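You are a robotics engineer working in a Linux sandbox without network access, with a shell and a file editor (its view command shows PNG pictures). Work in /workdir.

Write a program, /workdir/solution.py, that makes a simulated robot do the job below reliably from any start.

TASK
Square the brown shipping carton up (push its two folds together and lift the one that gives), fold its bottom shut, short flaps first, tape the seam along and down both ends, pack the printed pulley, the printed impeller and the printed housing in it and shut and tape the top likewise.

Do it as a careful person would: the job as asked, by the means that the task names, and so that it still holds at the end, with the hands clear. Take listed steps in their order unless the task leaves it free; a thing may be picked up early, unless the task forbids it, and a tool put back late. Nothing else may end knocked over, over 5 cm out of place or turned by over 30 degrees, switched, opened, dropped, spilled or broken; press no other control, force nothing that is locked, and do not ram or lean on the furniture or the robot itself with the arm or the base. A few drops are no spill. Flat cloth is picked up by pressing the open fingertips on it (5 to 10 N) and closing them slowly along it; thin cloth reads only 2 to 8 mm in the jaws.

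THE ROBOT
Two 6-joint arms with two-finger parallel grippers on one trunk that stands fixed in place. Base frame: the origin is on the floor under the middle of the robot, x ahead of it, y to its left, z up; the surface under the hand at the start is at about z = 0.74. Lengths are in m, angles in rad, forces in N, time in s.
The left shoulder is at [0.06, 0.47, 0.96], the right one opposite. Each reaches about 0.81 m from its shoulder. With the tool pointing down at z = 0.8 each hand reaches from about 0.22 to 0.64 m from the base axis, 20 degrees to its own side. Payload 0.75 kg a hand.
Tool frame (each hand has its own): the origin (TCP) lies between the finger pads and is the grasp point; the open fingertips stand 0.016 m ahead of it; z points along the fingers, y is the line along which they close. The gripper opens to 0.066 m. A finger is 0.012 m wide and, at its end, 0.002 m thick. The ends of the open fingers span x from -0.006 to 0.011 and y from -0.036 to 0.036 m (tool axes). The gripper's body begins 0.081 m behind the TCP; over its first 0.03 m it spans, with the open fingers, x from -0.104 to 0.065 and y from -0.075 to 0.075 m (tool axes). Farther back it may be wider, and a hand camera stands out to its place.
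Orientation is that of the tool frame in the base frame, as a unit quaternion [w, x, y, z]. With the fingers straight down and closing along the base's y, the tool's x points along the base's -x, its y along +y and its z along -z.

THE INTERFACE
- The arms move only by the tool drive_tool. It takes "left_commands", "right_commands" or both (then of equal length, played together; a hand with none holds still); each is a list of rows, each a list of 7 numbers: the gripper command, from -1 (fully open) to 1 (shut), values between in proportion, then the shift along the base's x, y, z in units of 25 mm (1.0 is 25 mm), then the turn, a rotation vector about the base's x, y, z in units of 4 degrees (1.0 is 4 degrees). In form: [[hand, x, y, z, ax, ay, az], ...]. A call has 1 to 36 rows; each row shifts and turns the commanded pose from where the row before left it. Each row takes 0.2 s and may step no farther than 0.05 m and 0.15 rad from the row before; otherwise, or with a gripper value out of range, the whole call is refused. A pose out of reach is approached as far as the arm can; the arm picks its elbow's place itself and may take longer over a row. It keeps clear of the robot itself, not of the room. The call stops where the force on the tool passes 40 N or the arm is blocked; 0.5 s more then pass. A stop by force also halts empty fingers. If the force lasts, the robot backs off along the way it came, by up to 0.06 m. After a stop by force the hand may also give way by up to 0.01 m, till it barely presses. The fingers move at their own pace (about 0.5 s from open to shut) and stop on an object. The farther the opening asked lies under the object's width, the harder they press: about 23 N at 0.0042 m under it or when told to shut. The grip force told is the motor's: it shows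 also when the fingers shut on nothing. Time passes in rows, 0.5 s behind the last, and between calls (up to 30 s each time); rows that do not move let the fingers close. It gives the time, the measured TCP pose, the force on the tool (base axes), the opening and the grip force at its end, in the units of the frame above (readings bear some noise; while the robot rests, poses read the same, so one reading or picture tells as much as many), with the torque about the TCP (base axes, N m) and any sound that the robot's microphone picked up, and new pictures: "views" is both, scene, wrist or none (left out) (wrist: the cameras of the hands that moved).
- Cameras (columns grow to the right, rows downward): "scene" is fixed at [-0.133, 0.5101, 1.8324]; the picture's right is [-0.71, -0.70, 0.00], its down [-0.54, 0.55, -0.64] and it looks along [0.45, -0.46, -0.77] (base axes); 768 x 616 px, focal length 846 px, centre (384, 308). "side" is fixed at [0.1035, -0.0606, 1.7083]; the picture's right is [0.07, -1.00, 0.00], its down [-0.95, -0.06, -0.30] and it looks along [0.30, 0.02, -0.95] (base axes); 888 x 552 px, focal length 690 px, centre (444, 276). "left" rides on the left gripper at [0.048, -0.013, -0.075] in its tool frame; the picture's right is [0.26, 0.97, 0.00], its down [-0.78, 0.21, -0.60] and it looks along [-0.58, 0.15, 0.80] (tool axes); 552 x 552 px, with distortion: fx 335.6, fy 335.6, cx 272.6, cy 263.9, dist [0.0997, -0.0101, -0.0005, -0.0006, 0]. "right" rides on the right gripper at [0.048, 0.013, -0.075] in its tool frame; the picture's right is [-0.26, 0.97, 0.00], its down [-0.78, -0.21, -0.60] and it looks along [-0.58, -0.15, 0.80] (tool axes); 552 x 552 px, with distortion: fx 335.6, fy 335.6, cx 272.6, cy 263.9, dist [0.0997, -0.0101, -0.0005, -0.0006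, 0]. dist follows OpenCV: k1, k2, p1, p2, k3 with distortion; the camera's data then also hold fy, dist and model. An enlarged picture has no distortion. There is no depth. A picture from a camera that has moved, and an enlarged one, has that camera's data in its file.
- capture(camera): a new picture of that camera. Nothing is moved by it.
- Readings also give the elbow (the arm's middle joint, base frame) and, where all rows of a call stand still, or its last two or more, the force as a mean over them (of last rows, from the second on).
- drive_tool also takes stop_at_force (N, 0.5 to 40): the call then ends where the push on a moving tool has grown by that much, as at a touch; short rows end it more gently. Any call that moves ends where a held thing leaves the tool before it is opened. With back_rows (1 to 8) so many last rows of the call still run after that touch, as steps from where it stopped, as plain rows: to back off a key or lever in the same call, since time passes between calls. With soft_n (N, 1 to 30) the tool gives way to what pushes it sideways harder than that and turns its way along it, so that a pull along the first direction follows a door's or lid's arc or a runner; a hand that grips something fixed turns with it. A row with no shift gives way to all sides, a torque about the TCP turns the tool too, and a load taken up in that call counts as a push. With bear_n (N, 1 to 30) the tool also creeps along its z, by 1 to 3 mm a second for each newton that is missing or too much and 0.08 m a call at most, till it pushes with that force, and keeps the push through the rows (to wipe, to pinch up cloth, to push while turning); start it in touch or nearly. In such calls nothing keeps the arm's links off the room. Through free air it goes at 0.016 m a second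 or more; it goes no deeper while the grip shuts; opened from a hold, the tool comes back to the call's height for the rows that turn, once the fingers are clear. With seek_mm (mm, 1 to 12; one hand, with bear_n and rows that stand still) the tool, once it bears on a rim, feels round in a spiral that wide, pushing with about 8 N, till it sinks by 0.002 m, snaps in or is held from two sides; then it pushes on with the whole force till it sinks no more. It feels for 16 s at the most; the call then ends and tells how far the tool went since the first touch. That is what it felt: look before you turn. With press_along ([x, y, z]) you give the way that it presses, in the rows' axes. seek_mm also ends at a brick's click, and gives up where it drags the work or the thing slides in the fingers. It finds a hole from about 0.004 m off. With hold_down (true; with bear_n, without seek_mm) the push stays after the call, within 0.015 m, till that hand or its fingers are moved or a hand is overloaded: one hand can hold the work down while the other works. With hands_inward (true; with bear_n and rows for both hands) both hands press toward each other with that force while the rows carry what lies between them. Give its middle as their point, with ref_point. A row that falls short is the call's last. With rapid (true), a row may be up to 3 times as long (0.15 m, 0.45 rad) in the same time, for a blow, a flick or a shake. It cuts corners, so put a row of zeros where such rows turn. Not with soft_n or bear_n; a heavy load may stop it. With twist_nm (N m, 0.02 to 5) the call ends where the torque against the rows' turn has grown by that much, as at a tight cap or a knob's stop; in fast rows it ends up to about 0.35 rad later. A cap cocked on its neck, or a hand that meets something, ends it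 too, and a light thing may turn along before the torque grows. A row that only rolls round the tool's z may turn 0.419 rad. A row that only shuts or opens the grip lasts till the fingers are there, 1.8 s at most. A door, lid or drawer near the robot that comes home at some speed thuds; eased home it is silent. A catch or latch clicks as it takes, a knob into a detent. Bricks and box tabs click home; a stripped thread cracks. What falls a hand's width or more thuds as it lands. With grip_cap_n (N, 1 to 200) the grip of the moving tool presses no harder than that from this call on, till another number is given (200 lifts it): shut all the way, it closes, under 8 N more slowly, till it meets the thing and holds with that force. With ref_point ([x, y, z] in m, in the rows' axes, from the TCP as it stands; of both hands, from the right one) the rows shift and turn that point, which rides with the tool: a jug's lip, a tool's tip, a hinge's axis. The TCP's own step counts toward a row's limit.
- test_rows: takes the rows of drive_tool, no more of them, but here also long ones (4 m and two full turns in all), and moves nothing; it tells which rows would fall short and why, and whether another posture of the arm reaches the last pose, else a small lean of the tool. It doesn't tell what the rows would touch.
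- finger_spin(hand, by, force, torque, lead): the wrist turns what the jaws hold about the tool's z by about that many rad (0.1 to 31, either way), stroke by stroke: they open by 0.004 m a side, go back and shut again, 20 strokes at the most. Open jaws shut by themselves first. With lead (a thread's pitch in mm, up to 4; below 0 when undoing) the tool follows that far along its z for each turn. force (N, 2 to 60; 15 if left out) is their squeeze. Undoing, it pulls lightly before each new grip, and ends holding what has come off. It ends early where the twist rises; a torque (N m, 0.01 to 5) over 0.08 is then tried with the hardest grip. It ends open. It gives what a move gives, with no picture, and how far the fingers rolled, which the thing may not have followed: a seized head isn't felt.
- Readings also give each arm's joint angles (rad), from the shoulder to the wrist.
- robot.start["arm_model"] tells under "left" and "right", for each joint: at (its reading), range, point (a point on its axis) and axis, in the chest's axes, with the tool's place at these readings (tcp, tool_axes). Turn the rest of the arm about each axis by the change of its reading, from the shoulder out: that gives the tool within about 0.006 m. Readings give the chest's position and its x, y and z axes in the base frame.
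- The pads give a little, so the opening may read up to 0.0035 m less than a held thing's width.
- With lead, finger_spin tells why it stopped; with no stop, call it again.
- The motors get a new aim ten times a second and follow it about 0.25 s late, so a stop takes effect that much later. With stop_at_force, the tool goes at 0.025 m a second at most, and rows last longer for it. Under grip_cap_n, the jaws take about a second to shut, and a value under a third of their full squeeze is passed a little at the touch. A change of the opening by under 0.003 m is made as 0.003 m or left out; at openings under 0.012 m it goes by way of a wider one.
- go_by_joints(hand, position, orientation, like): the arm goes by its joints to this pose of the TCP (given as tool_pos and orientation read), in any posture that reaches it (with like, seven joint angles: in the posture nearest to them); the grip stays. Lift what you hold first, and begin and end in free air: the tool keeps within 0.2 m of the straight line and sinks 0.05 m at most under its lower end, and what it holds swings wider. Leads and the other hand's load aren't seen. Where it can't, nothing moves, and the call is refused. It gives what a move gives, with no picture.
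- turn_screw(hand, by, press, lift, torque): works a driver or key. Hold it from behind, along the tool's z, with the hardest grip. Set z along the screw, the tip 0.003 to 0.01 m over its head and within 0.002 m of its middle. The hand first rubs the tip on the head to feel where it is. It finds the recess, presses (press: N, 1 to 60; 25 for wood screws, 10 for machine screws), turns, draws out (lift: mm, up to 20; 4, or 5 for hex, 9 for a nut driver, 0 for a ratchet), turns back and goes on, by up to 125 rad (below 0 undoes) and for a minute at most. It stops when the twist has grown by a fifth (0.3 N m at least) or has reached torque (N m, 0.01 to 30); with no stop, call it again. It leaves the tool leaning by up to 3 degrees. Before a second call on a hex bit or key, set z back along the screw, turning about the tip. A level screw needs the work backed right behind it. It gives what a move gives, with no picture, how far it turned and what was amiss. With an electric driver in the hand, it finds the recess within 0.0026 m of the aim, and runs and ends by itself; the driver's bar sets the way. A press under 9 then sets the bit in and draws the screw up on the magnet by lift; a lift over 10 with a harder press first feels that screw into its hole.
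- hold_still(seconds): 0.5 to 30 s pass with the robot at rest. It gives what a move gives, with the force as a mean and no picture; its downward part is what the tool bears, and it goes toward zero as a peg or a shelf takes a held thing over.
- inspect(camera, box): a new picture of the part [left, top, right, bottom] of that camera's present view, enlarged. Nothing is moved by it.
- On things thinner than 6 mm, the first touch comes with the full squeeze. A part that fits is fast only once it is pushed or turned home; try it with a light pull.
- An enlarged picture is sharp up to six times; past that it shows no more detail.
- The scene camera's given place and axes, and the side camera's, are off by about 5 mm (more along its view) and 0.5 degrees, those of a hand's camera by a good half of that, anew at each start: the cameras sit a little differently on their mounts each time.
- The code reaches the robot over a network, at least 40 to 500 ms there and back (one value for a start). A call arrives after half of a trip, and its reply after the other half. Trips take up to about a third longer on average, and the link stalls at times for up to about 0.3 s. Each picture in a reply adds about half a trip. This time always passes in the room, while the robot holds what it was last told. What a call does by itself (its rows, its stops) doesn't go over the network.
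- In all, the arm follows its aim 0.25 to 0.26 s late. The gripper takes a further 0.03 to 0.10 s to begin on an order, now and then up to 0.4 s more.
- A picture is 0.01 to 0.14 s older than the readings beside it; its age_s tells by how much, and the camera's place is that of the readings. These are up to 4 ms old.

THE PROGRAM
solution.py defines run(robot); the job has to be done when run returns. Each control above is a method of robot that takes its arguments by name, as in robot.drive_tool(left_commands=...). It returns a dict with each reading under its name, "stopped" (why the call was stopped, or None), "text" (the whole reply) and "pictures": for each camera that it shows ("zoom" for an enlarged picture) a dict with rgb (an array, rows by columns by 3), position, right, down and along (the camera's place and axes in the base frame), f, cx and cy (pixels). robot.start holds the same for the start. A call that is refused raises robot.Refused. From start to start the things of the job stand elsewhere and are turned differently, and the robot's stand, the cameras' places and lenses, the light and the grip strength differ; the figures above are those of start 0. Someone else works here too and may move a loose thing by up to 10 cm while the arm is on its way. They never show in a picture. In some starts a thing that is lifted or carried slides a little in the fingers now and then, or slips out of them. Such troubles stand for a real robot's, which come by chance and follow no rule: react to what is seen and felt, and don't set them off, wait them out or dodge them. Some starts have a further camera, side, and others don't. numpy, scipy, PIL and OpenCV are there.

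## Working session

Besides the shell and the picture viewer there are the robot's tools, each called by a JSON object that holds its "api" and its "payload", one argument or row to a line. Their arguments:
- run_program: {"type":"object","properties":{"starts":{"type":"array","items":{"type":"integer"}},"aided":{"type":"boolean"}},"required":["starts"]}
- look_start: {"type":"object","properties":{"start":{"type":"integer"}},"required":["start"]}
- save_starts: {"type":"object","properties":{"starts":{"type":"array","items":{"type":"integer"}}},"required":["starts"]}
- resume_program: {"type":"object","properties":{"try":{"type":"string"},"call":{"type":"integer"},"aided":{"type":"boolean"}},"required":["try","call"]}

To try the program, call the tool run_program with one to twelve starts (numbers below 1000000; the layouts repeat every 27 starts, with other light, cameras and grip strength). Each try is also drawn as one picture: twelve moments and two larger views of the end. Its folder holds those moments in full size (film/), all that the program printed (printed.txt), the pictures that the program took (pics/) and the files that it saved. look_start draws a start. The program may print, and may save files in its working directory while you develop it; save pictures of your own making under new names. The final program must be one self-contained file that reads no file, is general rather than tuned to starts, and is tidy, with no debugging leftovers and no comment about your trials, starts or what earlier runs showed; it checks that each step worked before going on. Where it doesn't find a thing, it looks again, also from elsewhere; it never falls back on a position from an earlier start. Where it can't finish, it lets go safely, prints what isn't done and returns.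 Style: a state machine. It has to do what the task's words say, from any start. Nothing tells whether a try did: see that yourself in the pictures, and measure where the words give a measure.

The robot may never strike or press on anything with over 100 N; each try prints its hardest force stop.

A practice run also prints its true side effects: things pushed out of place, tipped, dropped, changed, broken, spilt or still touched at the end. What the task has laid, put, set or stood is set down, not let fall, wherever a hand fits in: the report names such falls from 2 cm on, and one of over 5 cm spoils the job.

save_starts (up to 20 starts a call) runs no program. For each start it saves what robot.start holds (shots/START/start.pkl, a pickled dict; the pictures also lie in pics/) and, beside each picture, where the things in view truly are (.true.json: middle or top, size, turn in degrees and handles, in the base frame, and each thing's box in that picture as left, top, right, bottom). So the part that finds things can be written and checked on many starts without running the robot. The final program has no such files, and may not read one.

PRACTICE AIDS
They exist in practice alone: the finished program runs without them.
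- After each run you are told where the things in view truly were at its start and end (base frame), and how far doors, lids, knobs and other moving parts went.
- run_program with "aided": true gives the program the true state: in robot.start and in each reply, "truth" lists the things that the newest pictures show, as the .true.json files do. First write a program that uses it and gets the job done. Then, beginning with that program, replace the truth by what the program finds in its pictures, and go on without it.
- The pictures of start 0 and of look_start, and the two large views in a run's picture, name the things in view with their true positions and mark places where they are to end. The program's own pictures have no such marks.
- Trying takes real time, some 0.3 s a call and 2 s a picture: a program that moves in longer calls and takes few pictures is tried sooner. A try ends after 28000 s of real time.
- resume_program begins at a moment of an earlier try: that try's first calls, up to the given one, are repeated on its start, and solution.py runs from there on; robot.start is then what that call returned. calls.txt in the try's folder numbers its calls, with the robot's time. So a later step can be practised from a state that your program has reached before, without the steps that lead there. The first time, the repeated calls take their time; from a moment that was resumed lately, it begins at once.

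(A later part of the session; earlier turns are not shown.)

```bash
cd /workdir && cat src/50_sight.py src/60_ground.py
```

```text
# ------------------------------------------------------------------- sight


def cylinder(u, v, radius, low, high):
    ring = np.linspace(0, 2 * math.pi, 20, endpoint=False)
    return np.array([[u + radius * math.cos(t), v + radius * math.sin(t), z] for z in (low, high) for t in ring])


# A shape gives, for each colour, convex solids in the thing's own axes, with the origin on its underside.
PARTS = {"pulley": {"red": [cylinder(0, 0, 0.026, 0, 0.02), cylinder(0, 0, 0.01, 0, 0.03)]},
         "impeller": {"navy": [cylinder(0, 0, 0.0265, 0, 0.024)]},
         "housing": {"yellow": [block((-0.03, 0.03), (-0.02, 0.02), (0, 0.034)),
                                block((-0.038, 0.038), (-0.022, 0.022), (0, 0.003))]}}
ON_EDGE = Pose(vec(0, 0.013, 0.026), turn(EX * math.pi / 2))
TAPE_RUN = np.array([[u, v, z] for u, v in ((0.081, 0.0376), (0.1318, -0.0574), (0.138, -0.063)) for z in (0.004, 0.053)])
HANDLE = block((-0.153, -0.033), (-0.0285, -0.0085), (0.014, 0.044))
GUN = {"orange": [cylinder(0.0355, 0.009, 0.054, 0.004, 0.053), TAPE_RUN],
       "blue": [cylinder(0.0355, 0.009, 0.037, 0.05, 0.054), HANDLE]}
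GUN_FRAME = block((-0.045, 0.155), (-0.063, 0.0), (0, 0.055))
WORKTOP = Map(0.005, (0.14, 0.72), (-0.8, 0.66))


def placed(x, y, yaw, z=TABLE):
    return Pose(vec(x, y, z), turn(EZ * yaw))


def solids_of(shape, pose):
    return [pose @ solid for solids in shape.values() for solid in solids]


def climb(score, values, steps, halvings=4):
    """Seeks the highest score near the given values, one value at a time and in ever smaller steps."""
    values = np.array(values, float)
    best = score(values)
    for k in range(halvings + 1):
        before = -math.inf
        while best > before:
            before = best
            for step in np.concatenate([np.diag(steps), -np.diag(steps)]) / 2 ** k:
                while (trial := score(values + step)) > best + 1e-6:
                    values, best = values + step, trial
    return best, values


def cover(views, shape, pose):
    """The evidence under a shape's outlines."""
    total = 0.0
    for view in views:
        for colour, solids in shape.items():
            window, mask = view.outline([pose @ solid for solid in solids])
            total += float((view.evidence(colour)[window] * mask).sum())
    return total


def likeness(views, shape, pose):
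    """From 0 to 1: how well the two best views show the shape's colours inside its outlines and not around them."""
    marks = []
    for view in views:
        inside = around = area = 0.0
        for colour, solids in shape.items():
            halo = 1 + int(0.012 * view.focal[0] / norm(pose.p - view.pose.p))
            window, mask = view.outline([pose @ solid for solid in solids], halo)
            seen = view.mask(colour)[window]
            inside += (seen * mask).sum()
            around += (seen * (cv2.dilate(mask, box_kernel(2 * halo + 1)) - mask)).sum()
            area += mask.sum()
        marks.append((inside - around) / (area + 60))
    return float(np.mean(sorted(marks)[-2:]))


def spots(views, colour, z, radius, count, grid=WORKTOP, free=1.0):
    """The places where the views, laid over each other at that height, show most of a colour."""
    points = grid.at(z)
    votes = sum(view.sample(view.evidence(colour), points) for view in views) * free - (1 - free) * len(views)
    votes = cv2.GaussianBlur(votes, (0, 0), 0.5 * radius / grid.cell)
    found = []
    for _ in range(count):
        found.append(grid.xy[np.unravel_index(votes.argmax(), votes.shape)])
        votes[np.linalg.norm(grid.xy - found[-1], axis=-1) < 2.5 * radius] = -1e3
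    return found


def around(place, reach):
    return Map(0.005, (place[0] - reach, place[0] + reach), (place[1] - reach, place[1] + reach))


def fit_shape(views, shape, places, yaws, z=TABLE):
    """The best pose of a shape that lies at one of the places, and its likeness."""
    fits = []
    for place in places:
        def score(values):
            return cover(views, shape, placed(*values, z))

        start = max((climb(score, [*place[:2], yaw], [0.008, 0.008, 0], 0) for yaw in yaws), key=lambda fit: fit[0])
        pose = placed(*climb(score, start[1], [0.004, 0.004, 0.16 if len(yaws) > 1 else 0], 3)[1], z)
        fits.append((pose, likeness(views, shape, pose)))
    return max(fits, key=lambda fit: fit[1])


def find_part(views, name, heights, grid=WORKTOP, z=TABLE):
    """A part's pose, with its y along the line on which to grip it, and whether any line will do; or None.

    It is not sought where something else stands on the map of heights.
    """
    shape, yaws = PARTS[name], np.radians([0, 30, 60, 90, 120, 150])
    (colour, solids), = shape.items()
    free = cv2.erode((heights <= TABLE).astype(np.float32), box_kernel(3))
    places = spots(views, colour, z + 0.018, 0.025, 6 if grid is WORKTOP else 2, grid, free[WORKTOP.index(grid.xy)])
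    pose, mark = fit_shape(views, shape, places, yaws if name == "housing" else [0], z)
    if name != "housing" and mark < 0.75:
        edge, edge_mark = fit_shape(views, {colour: [ON_EDGE @ solid for solid in solids]}, places, yaws, z)
        if edge_mark > max(mark + 0.1, 0.5) and free[WORKTOP.index(edge.p)]:
            return edge, False
    return (pose, name != "housing") if mark > 0.4 and free[WORKTOP.index(pose.p)] else None


def is_gone(views, shape, pose):
    """Whether a view shows bare table where the shape should be."""
    outlines = [(view, *view.outline(solids_of(shape, pose))) for view in views]
    return any((view.mask("table") * view.clear())[window][mask > 0].sum() > 0.5 * mask.sum() + 30 for view, window, mask in outlines)


def find_gun(views, grid=WORKTOP):
    """The pose of the tape gun as it lies on the table, or None."""
    hub = vec(0.0355, 0.009, 0)
    shape = {colour: [solid - hub for solid in solids] for colour, solids in GUN.items()}
    places = spots(views, "blue", TABLE + 0.053, 0.04, 4, grid)
    pose, mark = fit_shape(views, shape, places, np.radians(np.arange(0, 360, 15)))
    return pose - pose.R @ hub if mark > 0.3 and likeness(views, {"blue": shape["blue"]}, pose) > 0.3 else None


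def handle_is_at(views, gun):
    """Whether close views show the gun's handle within a finger's width of its place."""
    pose, mark = fit_shape(views, {"blue": [Pose(np.zeros(3), gun.R) @ HANDLE]}, [gun.p], [0])
    return mark > 0.2 and norm((pose.p - gun.p) @ gun.R * (0.55, 1, 0)) < 0.014


EDGE_STEPS = (np.arange(10) + 0.5) / 10


def carton_score(views, carton, edges=True):
    """How well the carton's outline covers brown, and how well its edges lie on edges of the pictures."""
    quads = carton.panels()
    total = cover(views, {"brown": quads}, STILL)
    if not edges:
        return total
    lines, weights = carton.edges()
    first, last = lines[:, 0], lines[:, 1]
    points = first[:, None] + (last - first)[:, None] * EDGE_STEPS[:, None]
    origin, u, v = quads[:, 0], quads[:, 1] - quads[:, 0], quads[:, 3] - quads[:, 0]
    dual = np.linalg.inv(np.stack([u, v, np.cross(u, v)], -1))
    local = np.einsum("qij,esqj->esqi", dual, points[:, :, None] - origin)
    for view in views:
        eye = np.einsum("qij,qj->qi", dual, view.pose.p - origin)
        share = local[..., 2] / (local[..., 2] - eye[:, 2] + 1e-12)
        hit = local[..., :2] + share[..., None] * (eye[:, :2] - local[..., :2])
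        hidden = ((share > 0.004) & (share < 1) & (np.abs(hit - 0.5) < 0.49).all(-1)).any(-1)
        dx, dy = (view.pixel(last) - view.pixel(first)).T[..., None]
        length = np.hypot(dx, dy) + 1e-6
        xx, xy, yy = np.moveaxis(view.sample(view.slopes(), points), -1, 0)
        across = np.sqrt(np.maximum(xx * dy * dy - 2 * xy * dx * dy + yy * dx * dx, 0)) / length
        marks = (np.tanh(across / 0.04) - 0.3) * (~hidden & (xx > 0)) * np.minimum(length, 500)
        total += 0.8 * float(weights @ marks.sum(-1))
    return total


def fit_carton(views, carton, walls=WALLS, squares=True, edges=True):
    """Fits the carton's place, its square and the upper flaps of these walls, starting from the one given."""
    keys = [(wall, carton.rest) for wall in walls if carton.rest not in WALLS + carton.taped]
    keys = [key for key in keys if key[0] in LONG_WALLS or min(carton.upper(LONG_WALLS)) < 30]

    def build(values):
        return carton.but(place=values[:2], yaw=values[2], square=float(np.clip(values[3], 2, 135)),
                          flaps=dict(zip(keys, np.clip(values[4:], -70, 100))))

    def rough(values):
        return carton_score(views, build(values), False)

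    def fine(values):
        return carton_score(views, build(values)) - 15 * np.minimum(np.abs(values - start)[4:], 40).sum()

    start = values = vec(*carton.pose.p[:2], carton.yaw, carton.square, *(carton.flaps[key] for key in keys))
    steps = vec(0.004, 0.004, 0.04, 4 * squares, *[4] * len(keys))
    best, values = climb(rough, values, steps * (np.arange(len(steps)) < 4) * 4, 2)
    for _ in range((1 + bool(keys)) * edges):
        for i in range(4, len(values)):
            trials = [np.where(np.arange(len(values)) == i, angle, values) for angle in range(-66, 100, 3)]
            values = max(trials + [values], key=fine)
        best, values = climb(fine, values, steps, 3)
    return best, build(values)


def carton_likeness(views, carton):
    return likeness(views, {"brown": list(carton.panels() - carton.pose.p)}, Pose(carton.pose.p, np.eye(3)))


def best_carton(views, guesses, keep, walls=WALLS, squares=True):
    """The guesses are fitted by their outlines, and the best of them by their edges too."""
    rough = sorted((fit_carton(views, guess, (), squares, False) for guess in guesses), key=lambda fit: -fit[0])
    kept = []
    for _, carton in rough:
        if len(kept) < keep and all(carton.rest != other.rest or carton.apart(other) > 0.01 for other in kept):
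            kept.append(carton)
    return max((fit_carton(views, carton, walls, squares) for carton in kept), key=lambda fit: fit[0])


def find_flat_carton(views):
    guesses = [Carton("front", place, rad(yaw), 2) for place in spots(views, "brown", TABLE + 0.01, 0.12, 2)
               for yaw in (30, 90, 150)]
    carton = best_carton(views, guesses, 1, squares=False)[1]
    fits = [fit_carton(views, carton.but(yaw=carton.yaw + flip), squares=False) for flip in (0, math.pi)]
    carton = max(fits, key=lambda fit: fit[0])[1]
    return carton if carton_likeness(views, carton) > 0.6 else None


def find_carton(views, guesses, anyhow):
    """The carton, if it is much like one of the guesses (the likeliest first); with anyhow, also if it is not."""
    place, = spots(views, "brown", guesses[0].pose.p[2], 0.1, 1, around(guesses[0].pose.p, 0.25))
    fits = [best_carton(views, [guess, guess.but(place=place)], 1) for guess in guesses]
    score, carton = max(fits, key=lambda fit: fit[0] * (1.02 if fit is fits[0] else 1))
    if anyhow or carton.square > 20 and carton.apart(guesses[0]) > 0.04:
        turns = [Pose(np.zeros(3), turn(EZ * rad(yaw)) @ turn(axis * math.pi / 2)) for yaw in (0, 45, 90, 135)
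                 for axis in (0 * EX, EX, -EX, EY, -EY, 2 * EX)]
        others = [guesses[0].moved(motion).but(place=place) for motion in turns]
        other_score, other = best_carton(views, others + [others[0].but(square=20)], 5)
        carton = other if other_score > 1.03 * score else carton
    return carton if carton_likeness(views, carton) > (0.6 if anyhow else 0.78) else None


def follow_carton(views, carton):
    """The carton's present place, its shape being known."""
    place, = spots(views, "brown", carton.pose.p[2], 0.1, 1, around(carton.pose.p, 0.15))
    return best_carton(views, [carton, carton.but(place=place)], 2, (), False)[1]


def gun_hold(dip, u=-0.052, w=0.024):
    """The hand's pose in the gun's axes."""
    return Pose(vec(u, -0.0185, w), axes(slanted(EX, dip), y=-EY))


SEATED = gun_hold(42, -0.052, 0.022)  # the end of the handle rests against the hand


def find_seam(view, seam):
    """The seam's axes, moved onto the dark gap between the flaps if that shows."""
    along, across = np.meshgrid(np.linspace(-0.02, 0.08, 26), np.linspace(-0.016, 0.016, 65))
    light, fits = np.log(view.rgb.sum(-1).astype(np.float32) + 30), [(0.15, seam)]
    for yaw in np.radians(np.linspace(-3, 3, 25)):
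        turned = seam @ placed(0, 0, yaw, 0)
        profile = view.sample(light, turned @ np.stack([along, across, 0 * along], -1)).mean(1)
        dark = np.convolve(np.minimum(profile[:-16], profile[16:]) - profile[8:-8], (0.3, 0.4, 0.3), "same")
        fits.append((dark.max(), turned + turned.R @ EY * across[8 + dark.argmax(), 0]))
    return max(fits, key=lambda fit: fit[0])[1]


def roller_offset(view, roller):
    """How far along its y the tape on the gun's roller shows beside this pose; 0 if it does not show."""
    across, up = np.meshgrid(np.linspace(-0.08, 0.08, 161), np.linspace(0, 0.012, 7))
    seen = view.sample(view.mask("tape"), roller @ np.stack([0 * up - 0.008, across, up], -1)).mean(0)
    marks = np.convolve(seen, [-1] * 8 + [0] * 4 + [1] * 43 + [0] * 4 + [-1] * 8, "same")
    return float(across[0, marks > marks.max() - 1].mean()) if marks.max() > 32 else 0.0


# ------------------------------------------------------------------ ground

HAND_BODY = np.concatenate(hand_solids(0.066))
STAND_EDGE, STAND_TOP = 0.165, 0.85  # the robot's own platform
BARE = np.where(WORKTOP.xy[..., 0] < STAND_EDGE, STAND_TOP, TABLE)
GRIP_HEIGHT = 0.022  # of the grasp point over a part's underside


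def stamp(heights, solids):
    """A height map with these solids standing on it."""
    heights = heights.copy()
    for solid in solids:
        mask = np.zeros(heights.shape, np.uint8)
        cv2.fillConvexPoly(mask, cv2.convexHull(np.stack(WORKTOP.index(solid)[::-1], -1).astype(np.int32)), 1)
        heights[mask > 0] = np.maximum(heights[mask > 0], solid[:, 2].max())
    return heights


def clearance(heights, points):
    """How far, up to 6 cm, the points stay from all that stands on a height map."""
    near = (heights > TABLE) & (np.linalg.norm(WORKTOP.xy - points[:, :2].mean(0), axis=-1) < 0.3)
    near &= heights > points[:, 2].min() - 0.06
    aside = cdist(points[:, :2], WORKTOP.xy[near])
    return float(np.hypot(aside, np.maximum(points[:, 2:] - heights[near], 0)).min(initial=0.06))


def bare_table(views, z=TABLE):
    """The places of the worktop's map that the views, laid over each other at that height, show as table."""
    green = sum(view.sample(view.mask("table"), WORKTOP.at(z)) > 0.9 for view in views)
    seen = green > 0.22 * sum(view.sample(np.ones_like(view.mask("table")), WORKTOP.at(z)) for view in views)
    return cv2.morphologyEx(seen.astype(np.uint8), cv2.MORPH_CLOSE, box_kernel(3)) > 0


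def table_edge(views):
    x, y = WORKTOP.xy[:, 0, 0], WORKTOP.xy[0, :, 1]
    gap = bare_table(views)[:, np.abs(y) < 0.55].mean(1) < 0.3
    return float(x[gap & (x < 0.35)].max(initial=STAND_EDGE)) + WORKTOP.cell


class Ground:
    """The heights of what stands on the table and is no part of the job, and the depth of the free room."""

    def __init__(self, views, edge, known):
        x, y = np.moveaxis(WORKTOP.xy, -1, 0)
        table = bare_table(views)
        job = cv2.dilate((stamp(np.zeros(x.shape), known) > 0).astype(np.uint8), box_kernel(9)) > 0
        end = y[0, np.argmax(table.mean(0) > 0.1)]
        taken = ~table & ~job & (x > max(edge, 0.25) + 0.03) & (y > end + 0.03)
        taken = cv2.morphologyEx(taken.astype(np.uint8), cv2.MORPH_OPEN, box_kernel(3)) > 0
        behind = np.maximum.accumulate(taken, axis=0)
        slope = behind * 0.03 + 1.5 * WORKTOP.cell * np.cumsum(behind, axis=0)
        self.heights = np.maximum(TABLE + np.where(bare_table(views, TABLE + 0.05), 0.04 * taken, slope), BARE)
        self.depth = float(x[taken & (y > -0.12) & (y < 0.12)].min(initial=0.72))


def grips(hand, part, any_line, dips, skew=0):
    """The poses in which a hand can take a part that stands so, or set it down so."""
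    angles = range(0, 360, 15) if any_line else {skew, -skew, 180 + skew, 180 - skew}
    poses = (Pose(part.p + EZ * GRIP_HEIGHT, leaning(part.R @ heading(rad(angle)), dip)) for dip in dips for angle in angles)
    return [pose for pose in poses if ease(hand, [pose + EZ * 0.09, pose]) > 0.03]


def roomiest(hand, poses, heights):
    """Of some poses the one with room for the hand, an easy posture and steep fingers; or None."""
    def worth(pose):
        room = min(clearance(heights, pose @ HAND_BODY), 0.02)
        return 100 * room + 2 * min(ease(hand, [pose]), 0.2) - pose.R[2, 2] - 0.05 * abs(inverse(hand, pose)[5])

    return max(poses, key=worth, default=None)
```

```bash
cd /workdir && cat dev/j.py dev/x.py dev/dry.py dev/ed.py dev/mk.sh dev/s.sh
```

```text
# ---- dev harness
import pickle,time,os,base64,zlib,traceback,sys
np.set_printoptions(precision=3,suppress=True,linewidth=190)
ROLL=True; TR={}; LOG=[]; RESUME=None; FIX=True; STOP=None; MAXT=6; DUMP=True; VERB=(); TRACE=(); TRACE_ROWS=4; TRACE_CAM='side'
TRACE_IF=lambda J: any(norm(p)>.1 for p in J.arms.push.values())
class Proxy:
    def __init__(s,robot,n=0): s._r=robot; s.n=n; s.start=robot.start; s.Refused=robot.Refused; s.job=None
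    def __getattr__(s,k):
        f=getattr(s._r,k)
        def g(**a):
            s.n+=1; r=f(**a); J=s.job
            for t in r.get('truth') or (): t['call']=s.n; TR[t['name'].replace('brown shipping ','').replace('printed ','')]=t
            if k!='capture' and J is not None:
                A=J.arms; A.reading=r
                LOG.append(dict(n=s.n,state=J.state,line=[f.lineno for f in traceback.extract_stack() if f.name not in('g','run','play','follow','move','<module>','wrapped')][-3:],aim=dict(A.aim),zero=dict(A.zero),push=dict(A.push),r={x:y for x,y in r.items() if x not in('pictures','truth')}))
                if J.state in VERB: show(J,'   ')
                if J.state in TRACE and k=='drive_tool' and TRACE_IF(J):
                    n=s.n; s.capture(camera=TRACE_CAM); T=truth_carton(s.n,J.true); J.true=T or J.true
                    print('  #%d'%n,*['%s%s m%s P%s'%(h[0],((A.pose(h)@A.contact[h])*1e3).round().astype(int),((A.pose(h)@A.contact[h]-A.goal(h)@A.contact[h])*1e3).round().astype(int),A.push[h].round().astype(int)) for h in HANDS],cs(T),gs(s.n),r.get('heard') or '')
            return r
        return g
def freeze(o):
    if isinstance(o,Proxy): return {'__cls__':'Proxy'}
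    if isinstance(o,Counter): return {'__cls__':'Counter','v':dict(o)}
    if isinstance(o,dict): return {k:freeze(v) for k,v in o.items() if k not in('pictures','truth') and not callable(v)}
    if isinstance(o,(list,tuple)): return type(o)(freeze(v) for v in o)
    if type(o).__name__=='View': return {'__cls__':'View','name':o.name,'png':cv2.imencode('.png',o.rgb)[1],'focal':o.focal,'centre':o.centre,'size':o.size,'pose':freeze(o.pose),'joints':o.joints,'layers':{},'edge':o.edge,'robot':o.robot}
    if type(o).__name__ in globals() and hasattr(o,'__dict__'): return {'__cls__':type(o).__name__,**freeze(o.__dict__)}
    return o
def thaw(o,robot=None):
    if isinstance(o,dict):
        if o.get('__cls__')=='Proxy': return robot
        if o.get('__cls__')=='Counter': return Counter(o['v'])
        if '__cls__' in o:
            c=globals()[o['__cls__']]; x=c.__new__(c); x.__dict__.update({k:thaw(v,robot) for k,v in o.items() if k!='__cls__'})
            if c is View: x.rgb=cv2.imdecode(x.png,1)
            return x
        return {k:thaw(v,robot) for k,v in o.items()}
    if isinstance(o,(list,tuple)): return type(o)(thaw(v,robot) for v in o)
    return o
def show(J,tag='',hands=HANDS):
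    a=J.arms
    print(tag,'#%d'%J.robot.n,*['%s p%s miss%s g%.0f'%(h[0],np.round(a.pose(h).p*1e3).astype(int),np.round(a.miss(h)*1e3).astype(int),a.gap(h)*1e3) for h in hands],a.reading['stopped'] or '',a.reading.get('heard') or '')
def truth_carton(since,old=None,TR=TR):
    C=Carton(TOP,(0,0),0,old.square if old else 90,old.flaps if old else None); C.pose=Pose(np.zeros(3),np.eye(3)); pts={}
    for k,t in TR.items():
        w=k.split()
        if w[0]!='carton' or t['call']<since or 'centre' not in t: continue
        if len(w)==1: pts[0]=t['centre']
        elif w[1] not in WALLS: continue
        elif w[2]=='wall': pts[3*WALLS.index(w[1])]=t['centre']; C.square=180-t['now'] if w[1]=='back' else t['now']
        else: pts[3*WALLS.index(w[1])+(1 if w[2]=='top' else 2)]=t['centre']; C.flaps[w[1],TOP if w[2]=='top' else BOTTOM]=t['now']
    if len(pts)<3: return None
    Q=C.panels(); a=np.array([Q[k].mean(0) for k in pts]); b=np.array([pts[k] for k in pts])
    if np.linalg.svd(a-a.mean(0))[1][1]<.01: return None
    R=Rotation.align_vectors(b-b.mean(0),a-a.mean(0))[0].as_matrix(); C.pose=Pose(b.mean(0)-R@a.mean(0),R)
    D=C.moved(Pose(np.zeros(3),np.eye(3))); D.tilt=deg(D.pose.apart(C.pose)[1]); D.lift=C.pose.p[2]-D.pose.p[2]
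    return D
def cs(C):
    if C is None: return 'None'
    return '%s(%.0f,%.0f) y%.0f sq%.0f'%({1:'TOP',-1:'BOT'}.get(C.rest,C.rest),*(C.pose.p[:2]*1e3),deg(C.yaw),C.square)+('' if C.rest in WALLS else ' f%s'%[round(x) for x in C.upper(WALLS)])+(' TILT%.0f'%C.tilt if getattr(C,'tilt',0)>3 else '')
def gs(n):
    t=TR.get('blue tape gun')
    if not t or t['call']<n or not 45<t['tilt']<135: return ''
    h=np.array(t['handles'][0]); d=t['centre']-h; l=math.atan2(d[0],-d[2])-rad(11.25); u=vec(math.sin(l),0,-math.cos(l)); v=vec(math.cos(l),0,math.sin(l))
    p=(h+.235*u-.0325*v+EY*d[1]*2.5)*1e3
    return 'GUN l%.0f t%d y%d [%.0f %.0f %.0f] g%.1f'%(deg(l),t['tilt'],t['yaw'],p[0],p[1],t['foot_top_z'][0]*1e3,spy.job.arms.gap('right')*1e3)
def cdiff(a,b):
    """Largest distance of a panel corner to the nearest true one."""
    A,B=a.panels().reshape(-1,3),b.panels().reshape(-1,3); return np.linalg.norm(A[:,None]-B,axis=-1).min(1).max()
def dump(J,kind,**d):
    if DUMP: pickle.dump(freeze(dict(state=J.state,views=J.seen,TR=dict(TR),n=J.robot.n,since=J.since,hands={h:J.arms.pose(h) for h in HANDS},**d)),open('%s_%03d.pkl'%(kind,J.robot.n),'wb'))
def tpart(J,name):
    t=TR.get(name); return t and t['call']>=J.since and t
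def spy(name,report):
    f=globals()[name]
    def g(views,*a,**k):
        if spy.depth: return f(views,*a,**k)
        spy.depth+=1; t=time.process_time()
        try: r=f(views,*a,**k)
        finally: spy.depth-=1
        spy.job.seen=views; spy.job.cpu+=time.process_time()-t
        return report(spy.job,r,*a,**k)
    globals()[name]=g
spy.depth=0
def r_carton(kind):
    def rep(J,r,*a,**k):
        C=r[1] if isinstance(r,tuple) else r; T=truth_carton(J.since,J.true); J.true=T or J.true
        d=cdiff(C,T) if C and T else 0; bad=T is not None and (C is None or d>.025)
        if kind!='follow' or bad or d>.012: print('    %s #%d'%(kind,J.robot.n),cs(C),'| true',cs(T),'d%.0f'%(d*1e3),'MISSEEN' if bad else '')
        dump(J,'c'+kind,args=a,result=C,true=T)
        if bad and FIX: return (0,T) if isinstance(r,tuple) else T
        return r
    return rep
def r_part(J,r,name,*a):
    t=tpart(J,name); d=r and t and (r[0].p[:2]-t['centre'][:2])*1e3; y=r and t and name=='housing' and deg(wrap(bearing(r[0].R[:,0])-rad(t['yaw']),math.pi))
    bad=bool(t and (r is None or norm(d)>10 or abs(y)>10 or r[1]!=(name!='housing')))
    if J.state!='choose' or bad: print('    %s #%d'%(name,J.robot.n),r and (r[0].p[:2]*1e3).round(),'err',None if d is None or d is False else np.round(d),y and round(y),t and t['tilt'] or '',('MISSEEN',t['centre']) if bad else '')
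    if J.state!='choose': dump(J,'p'+name,args=a,result=r)
    return r
def r_gun(J,r,*a):
    t=tpart(J,'blue tape gun'); print('    gun #%d'%J.robot.n,r and ((r.p[:2]*1e3).round(),round(deg(bearing(r.R[:,0])),1)),'| true',t and (t['centre'],t['yaw'],t['tilt'])); dump(J,'gun',args=a,result=r)
    return r
def r_hold(J,r,*a):
    print('    hold #%d dip %.1f'%(J.robot.n,deg(math.asin(-r.R[2,2]))),(r.p*1e3).round(1)); dump(J,'hold',args=a,result=r); return r
for _n,_r in dict(find_carton=r_carton('find'),find_flat_carton=r_carton('flat'),follow_carton=r_carton('follow'),fit_carton=r_carton('fit'),find_part=r_part,find_gun=r_gun).items(): spy(_n,_r)
def look_tape(J):
    J.withdraw(); J.pictures(); C=truth_carton(J.since,J.true) or J.carton; A=J.arms; rows=[]
    yaw=wrap(C.yaw,math.pi); S=placed(*C.pose.p[:2],yaw,C.pose.p[2]+.053)
    for side in (1,-1):
        t=S@vec(side*.1135,0,-.035); best=[]
        for h,az,dip,d in itertools.product(HANDS,(-50,-25,0,25,50),(30,45,60),(.18,.24)):
            P=peering(h,t,90+90*side+az,dip,d)
            if ease(h,[P])>.05 and clearance(J.heights(),P@HAND_BODY)>.02: best.append((math.cos(rad(az))*math.cos(rad(dip)),h,P))
        if not best: continue
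        _,h,P=max(best,key=lambda b:b[0]); A.swing({h:P},rest=2); v=J.pictures([h],False)[0]; J.withdraw([h])
        y,z=np.meshgrid(np.linspace(-.08,.08,480)*side,np.linspace(.01,-.11,360)); im=v.sample(v.rgb,S@np.stack([0*y+side*.1135,y,z],-1))
        im=np.clip(im*(140/max(im[60:300].mean(),10)),0,255).astype(np.uint8)
        for k in range(0,11): im[30+30*k,:12+12*(k%5==0)]=255
        rows.append(im)
    v=J.pictures(())[-1]; x,y=np.meshgrid(np.linspace(-.13,.13,480),np.linspace(.0975,-.0975,360)); rows.append(v.sample(v.rgb,S@np.stack([x,y,0*x],-1)))
    cv2.imwrite('tape_%d.png'%J.robot.n,np.hstack(rows)[...,::-1])
def gun_true(t):
    h=np.array(t['handles'][0]); d=t['centre']-h; l=math.atan2(d[0],-d[2])-rad(11.25); u=vec(math.sin(l),0,-math.cos(l)); v=vec(math.cos(l),0,math.sin(l))
    u[1]=u[0]*math.tan(rad(t['yaw'])) if abs(u[0])>.05 else d[1]*10
    if l>.5: v[1]=(math.cos(rad(t['tilt']))+u[1]*v[0])/u[0]
    R=axes(np.cross(u,v),x=u); return Pose(h-R@vec(-.093,-.0185,.029),R),l
def roller_true(J,hands=('right',),p=None):
    r=J.robot; n=r.n+1; r.capture(camera=J.fixed[-1]); J.seen=Job.pictures(J,hands,False); T=truth_carton(n,J.true) or J.true; J.true=T; t=TR.get('blue tape gun')
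    if not t or t['call']<n or T is None: return None
    g,l=gun_true(t); S=placed(*T.pose.p[:2],wrap(T.yaw,math.pi),T.pose.p[2]+.053)
    dump(J,'w',gun=dict(t),true=T,seam=J.seam,hold=J.hold,point=p,gap=J.arms.gap('right'))
    return np.round(S.inverse()@(g@ROLLER)*1e3).astype(int),round(deg(l))
class Halt(BaseException): pass
STATES='calibrate survey choose clear lay square_up roll turn fold_short spread pack fold_long take_gun tape_far_wall tape_seam tape_near_wall cut return_gun finish'.split()
def run(robot):
    global print
    import builtins; real=builtins.print; out=open('log.txt','w')
    def print(*a,**k): k['file']=out; real(*a,**k); out.flush()
    robot=Proxy(robot); first='calibrate'; J=Job(robot); J.true=None; J.since=0; J.cpu=0; J.state=None
    if RESUME:
        robot.n,first,old=pickle.loads(zlib.decompress(base64.b64decode(RESUME))); old=thaw(old,robot); J.arms.__dict__.update(old.__dict__.pop('arms').__dict__); J.__dict__.update(old.__dict__); J.visits['trouble']=0; J.edge=J.edge or J.ground.edge
    robot.job=spy.job=J; J.seen=None
    def play(*a,f=J.arms.play,**k):
        global ROWS
        ROWS=TRACE_ROWS if J.state in TRACE and (k.get('push') or TRACE_IF(J)) else 36
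        return f(*a,**k)
    J.arms.play=play
    def pictures(*a,f=J.pictures):
        if J.state!='survey': J.since=robot.n+1
        return f(*a)
    J.pictures=pictures
    marks=[]
    def lead(points,*a,f=J.lead_roller,**k):
        r=f(points,*a,**k); p=points[-1]; on=abs(p[3])+abs(p[4])>2; H=str(J.arms.reading.get('heard'))
        if on:
            t=roller_true(J,p=p) if ROLL and (not marks or len(marks)%3==0) and J.state!='cut' else None
            marks.append(('%.0f'%(p[0 if J.state=='tape_seam' else 2 if J.state=='cut' else 1]*(1 if J.state=='cut' else 1e3))+'(%d,%d,%d)'%(*t[0],) if t else '.')+'r'*('rip' in H)+'S'*('snap' in H))
        elif ROLL>1: t=roller_true(J,HANDS if p[0]>0 and p[1]>0 else ['right'],p); t and marks and marks.append('free(%d,%d,%d)'%(*t[0],))
        if marks and (not on or 'snap' in H): print('      ',J.state,' '.join(marks)); marks.clear()
        return r
    J.lead_roller=lead
    for name in STATES:
        def wrapped(f=getattr(J,name),name=name):
            J.state=name; J.seen=None
            if name!='calibrate':
                J.visits[name,len(J.taped)]-=1; pickle.dump((robot.n,name,freeze(J)),open('ck_%03d_%s.pkl'%(robot.n,name),'wb')); J.visits[name,len(J.taped)]+=1
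            if name!='choose': print('>%s #%d t=%.0f'%(name,robot.n,J.arms.reading['clock']))
            if STOP and STOP(J,name) or J.visits['trouble']>=MAXT: raise Halt()
            return f()
        setattr(J,name,wrapped)
    try: J.run(first)
    except Halt: print('HALT')
    except Exception: traceback.print_exc(file=out); real('CRASH')
    print('END #%d t=%.0f cpu=%.0f mem=%d'%(robot.n,J.arms.reading['clock'],J.cpu,__import__('resource').getrusage(0).ru_maxrss/1e3))
    pickle.dump(LOG,open('log.pkl','wb')); real('END',J.state,'#%d t=%.0f troubles'%(robot.n,J.arms.reading['clock']),J.visits['trouble'])
FIX=False; MAXT=5; ROLL=2
def STOP(J,name):
    return name!='choose' and J.visits[name,len(J.taped)]>5
"""Dry run: no physics. Finds exceptions, reach problems and hand-body collisions with the ground."""
exec(open('/workdir/dev/shots.py').read())
import traceback
DENSE=np.concatenate([HAND_BODY,block((0,),(-.034,0,.034),(.016,-.02)),block((-.022,.022),(-.04,.04),(-.075,))])
def carton_gap(C,pts):
    Q=C.panels(); o,u,v=Q[:,0],Q[:,1]-Q[:,0],Q[:,3]-Q[:,0]; d=pts[:,None]-o
    a=np.clip((d*u).sum(-1)/(u*u).sum(-1),0,1); b=np.clip((d*v).sum(-1)/(v*v).sum(-1),0,1)
    return np.linalg.norm(d-a[...,None]*u-b[...,None]*v,axis=-1).min()
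class Refused(Exception): pass
class Bot:
    Refused=Refused
    def __init__(s,st): s.start=st
class DryArms(Arms):
    t=0; worst=None; job=None
    def sync(s):
        r=s.reading=dict(s.reading); r['stopped']=None; r['heard']='rip snap'
        for h in HANDS:
            r[h+'_joint angles']=np.insert(s.aim[h]-s.zero[h],2,0).tolist()
            held=s.job.held.get(h)
            r[h+'_finger_gap']=np.mean(GAPS[held]) if held and s.grip[h]>.9 else (1-s.grip[h])/2*.066
    def anchor(s,h,q): s.aim[h]=q; s.sync(); s.t+=2
    swinging=False
    def swing(s,*a,**k):
        s.swinging=True
        try: Arms.swing(s,*a,**k)
        finally: s.swinging=False
    def play(s,tracks,push=None,rest=0,**o):
        n=max(len(t) for t in tracks.values()); s.t+=.2*(n+rest)+.8; J=s.job
        for i in range(n):
            for h,t in tracks.items():
                q=t[min(i,len(t)-1)]; jump=np.abs(q-s.aim[h]).max(); s.aim[h]=q; P=forward(h,q)
                m=min((q-JOINT_RANGE[:,0]).min(),(JOINT_RANGE[:,1]-q).min()); pts=P@HAND_BODY
                rec=J.rec.setdefault(J.state+('2' if J.taped else ''),dict(lim=9,q5=9,jump=0,table=9,ground=9,hands=9,swing=9))
                if s.swinging and J.carton: rec['swing']=min(rec['swing'],carton_gap(J.expected or J.carton,np.concatenate([P@DENSE]+(solids_of(GUN,P@J.hold.inverse())+[P@J.hold.inverse()@ROLLER[None]] if J.held.get(h)=='gun' else []))))
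                rec['lim']=min(rec['lim'],m); rec['q5']=min(rec['q5'],q[4]); rec['jump']=max(rec['jump'],jump)
                rec['table']=min(rec['table'],pts[np.abs(HAND_BODY[:,2])>.02,2].min()-TABLE)
                if J.ground is not None and P.p[2]<1.0: 
                    if J.held.get(h)=='gun': pts=np.concatenate([pts]+solids_of(GUN,P@J.hold.inverse())) if J.state not in('take_gun','return_gun') else pts
                    rec['ground']=min(rec['ground'],clearance(J.ground.heights,pts))
            a,b=(forward(h,s.aim[h])@HAND_BODY for h in HANDS); rec['hands']=min(rec['hands'],np.linalg.norm(a[:,None]-b,axis=-1).min())
        s.sync()
EXTRA={}
class Dry(Job):
    def __init__(s,n):
        st=pickle.load(open('/workdir/shots/%d/start.pkl'%n,'rb')); Job.__init__(s,Bot(st)); s.arms=DryArms(s.robot,s.crowding); s.arms.job=s; s.V,s.T=shot(n); s.rec={}; s.trail=[]; s.state=None
    def pictures(s,hands=HANDS,fixed=True): s.arms.t+=.6*(len(hands)+2); return []
    def calibrate(s):
        for h in HANDS:
            s.arms.anchor(h,PARK); s.lookout[h]=lookouts(h,vec(s.middle,0,.82),[s.V[k].pose.p for k in s.fixed])
        s.edge=table_edge(list(s.V.values()))
        return 'survey'
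    def see_carton(s):
        s.withdraw(); s.pictures(); c=s.expected or s.carton; s.carton=c.but(yaw=np.float64(c.yaw+.01),square=np.float64(c.square),flaps={k:np.float64(v) for k,v in c.flaps.items()}); s.expected=None
    def gun_tool(s,along,up,lean,push=(0,0,0),aside=0.):
        p=Job.gun_tool(s,along,up,lean,push,aside); R=s.seam.R.T@(p@s.hold.inverse()).R; e=deg(math.atan2(R[0,0],-R[2,0]))-lean
        if e>.5 and up<0: EXTRA[round(up*1e3)]=round(e)
        return p
    def confirm_carton(s): s.pictures()
    def is_inside(s,name):
        Job.is_inside(s,name); return True
def dry(n):
    global handle_is_at,find_gun,find_part,find_flat_carton,Ground,fit_carton,fit_hold
    J=Dry(n); T=J.T; V=list(J.V.values()); g=T.get('blue tape gun')
    gun=placed(*g['centre'][:2],rad(g['yaw'])) if g else REAL['find_gun'](V) or placed(.45,-.5,0)
    c=T['carton']; yaw=rad(c['yaw']); flat=Carton('front',(0,0),yaw+math.pi,2); flat=flat.but(place=vec(*c['centre'])-flat.panels()[0].mean(0))
    parts={k:(placed(*T[k]['centre'][:2],rad(T[k]['yaw'])),k!='housing') for k in PARTS}
    find_gun=lambda *a: J.gun or gun; handle_is_at=lambda *a: True
    find_part=lambda v,name,*a: J.parts.get(name) or parts[name]
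    find_flat_carton=lambda v: flat
    def Ground(v,edge,known):
        g=REAL['Ground'](V,edge,known); x=WORKTOP.xy[...,0]; g.heights=np.where(x<STAND_EDGE,STAND_TOP,np.where((x>.6)&(WORKTOP.xy[...,1]>-.4),g.heights,TABLE)); g.depth=max(g.depth,.55); return g
    fit_carton=lambda v,c,*a:(0,c)
    fit_hold=lambda v,t:gun_hold(43)
    for name in [k for k in vars(Job) if k in 'calibrate survey choose clear lay square_up roll turn fold_short spread pack fold_long take_gun tape_far_wall tape_seam tape_near_wall cut return_gun finish'.split()]:
        def wrapped(f=getattr(J,name),name=name):
            J.state=name
            if name!='choose': J.trail.append(name)
            return f()
        setattr(J,name,wrapped)
    print('--',n,end=' ')
    try: J.run()
    except Exception: traceback.print_exc(file=sys.stdout)
    if J.ground: print(EXTRA and 'extra lean %s'%dict(EXTRA) or '',end=' '); EXTRA.clear()
    if J.ground: print('t=%.0f'%J.arms.t,'mid %.3f shelf %.2f edge %.2f depth %.2f'%(J.middle,J.shelf,J.edge,J.ground.depth),' '.join(t for t in J.trail[2:] if not t.startswith('tape_')).replace('square_up roll fold_short turn fold_long take_gun cut return_gun roll spread','..').replace('turn fold_short turn fold_long take_gun cut return_gun finish','..'))
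    for k,r in J.rec.items():
        bad={x:round(float(y),3) for x,y in r.items() if {'lim':y<.03,'q5':y<.3,'jump':y>.45,'table':y<.003 and k!='square_up','ground':y<.012,'hands':y<.015 and k[:9]!='fold_long','swing':y<.025}[x]}
        if bad: print('  ',k,bad)
    return J
REAL={k:globals()[k] for k in('find_gun','Ground')}
if __name__=='__main__':
    for n in map(int,sys.argv[1:]): dry(n)
G,A,K,C,S,R,J=['/workdir/src/%s.py'%x for x in('10_geo','20_arms','30_cams','40_carton','50_sight','60_ground','70_job')]
def sub(f,a,b,n=1):
    s=open(f).read(); assert s.count(a)>=1,('missing',f,a); assert n==0 or s.count(a)==n,(f,a,s.count(a)); open(f,'w').write(s.replace(a,b))
def span(f,a,b,new):
    s=open(f).read(); i=s.index(a); j=s.index(b,i) if b else len(s); open(f,'w').write(s[:i]+new+s[j:])
#!/bin/bash
# usage: dev/mk.sh [-r checkpoint.pkl] files...
cd /workdir; R=""
if [ "$1" = "-r" ]; then R=$2; shift 2; fi
cat "$@" > solution.py
if [ -n "$R" ]; then python - "$R" >> solution.py <<'P'
import sys,zlib,base64
print("\nRESUME=%r"%base64.b64encode(zlib.compress(open(sys.argv[1],'rb').read())).decode())
P
fi
python -m py_compile solution.py
#!/bin/bash
# s.sh run : one-line state sequence plus troubles and misseen things
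for d in /workdir/runs/$1*; do echo "== $(basename $d)"; python3 - $d/log.txt <<'P'
import sys,re
out=[]
for l in open(sys.argv[1]):
    l=re.sub(r'\s+',' ',l.replace('array','')).strip().replace(', ',',')
    if l.startswith('>'): a=l[1:].split(); out.append(a[0].replace('tape_','')+a[1])
    elif re.match(r'(find|fit|flat|follow|pulley|impeller|housing|gun|hold) #',l):
        if 'MISSEEN' in l and not re.search(r'err \[ ?-?\d+\. ?-?\d+\.\]',l) or re.search(r'err .*\d\d\.',l) and 'MISSEEN' in l or ' None ' in l.split('|')[0] and 'true None' not in l: out.append('\n  !'+l[:130]+'\n')
    elif l.startswith(('tape_','cut')) and ':' not in l: pass
    else: out.append('\n  *'+l[:110]+'\n')
print(' '.join(out).replace('\n \n','\n'))
P
done
```

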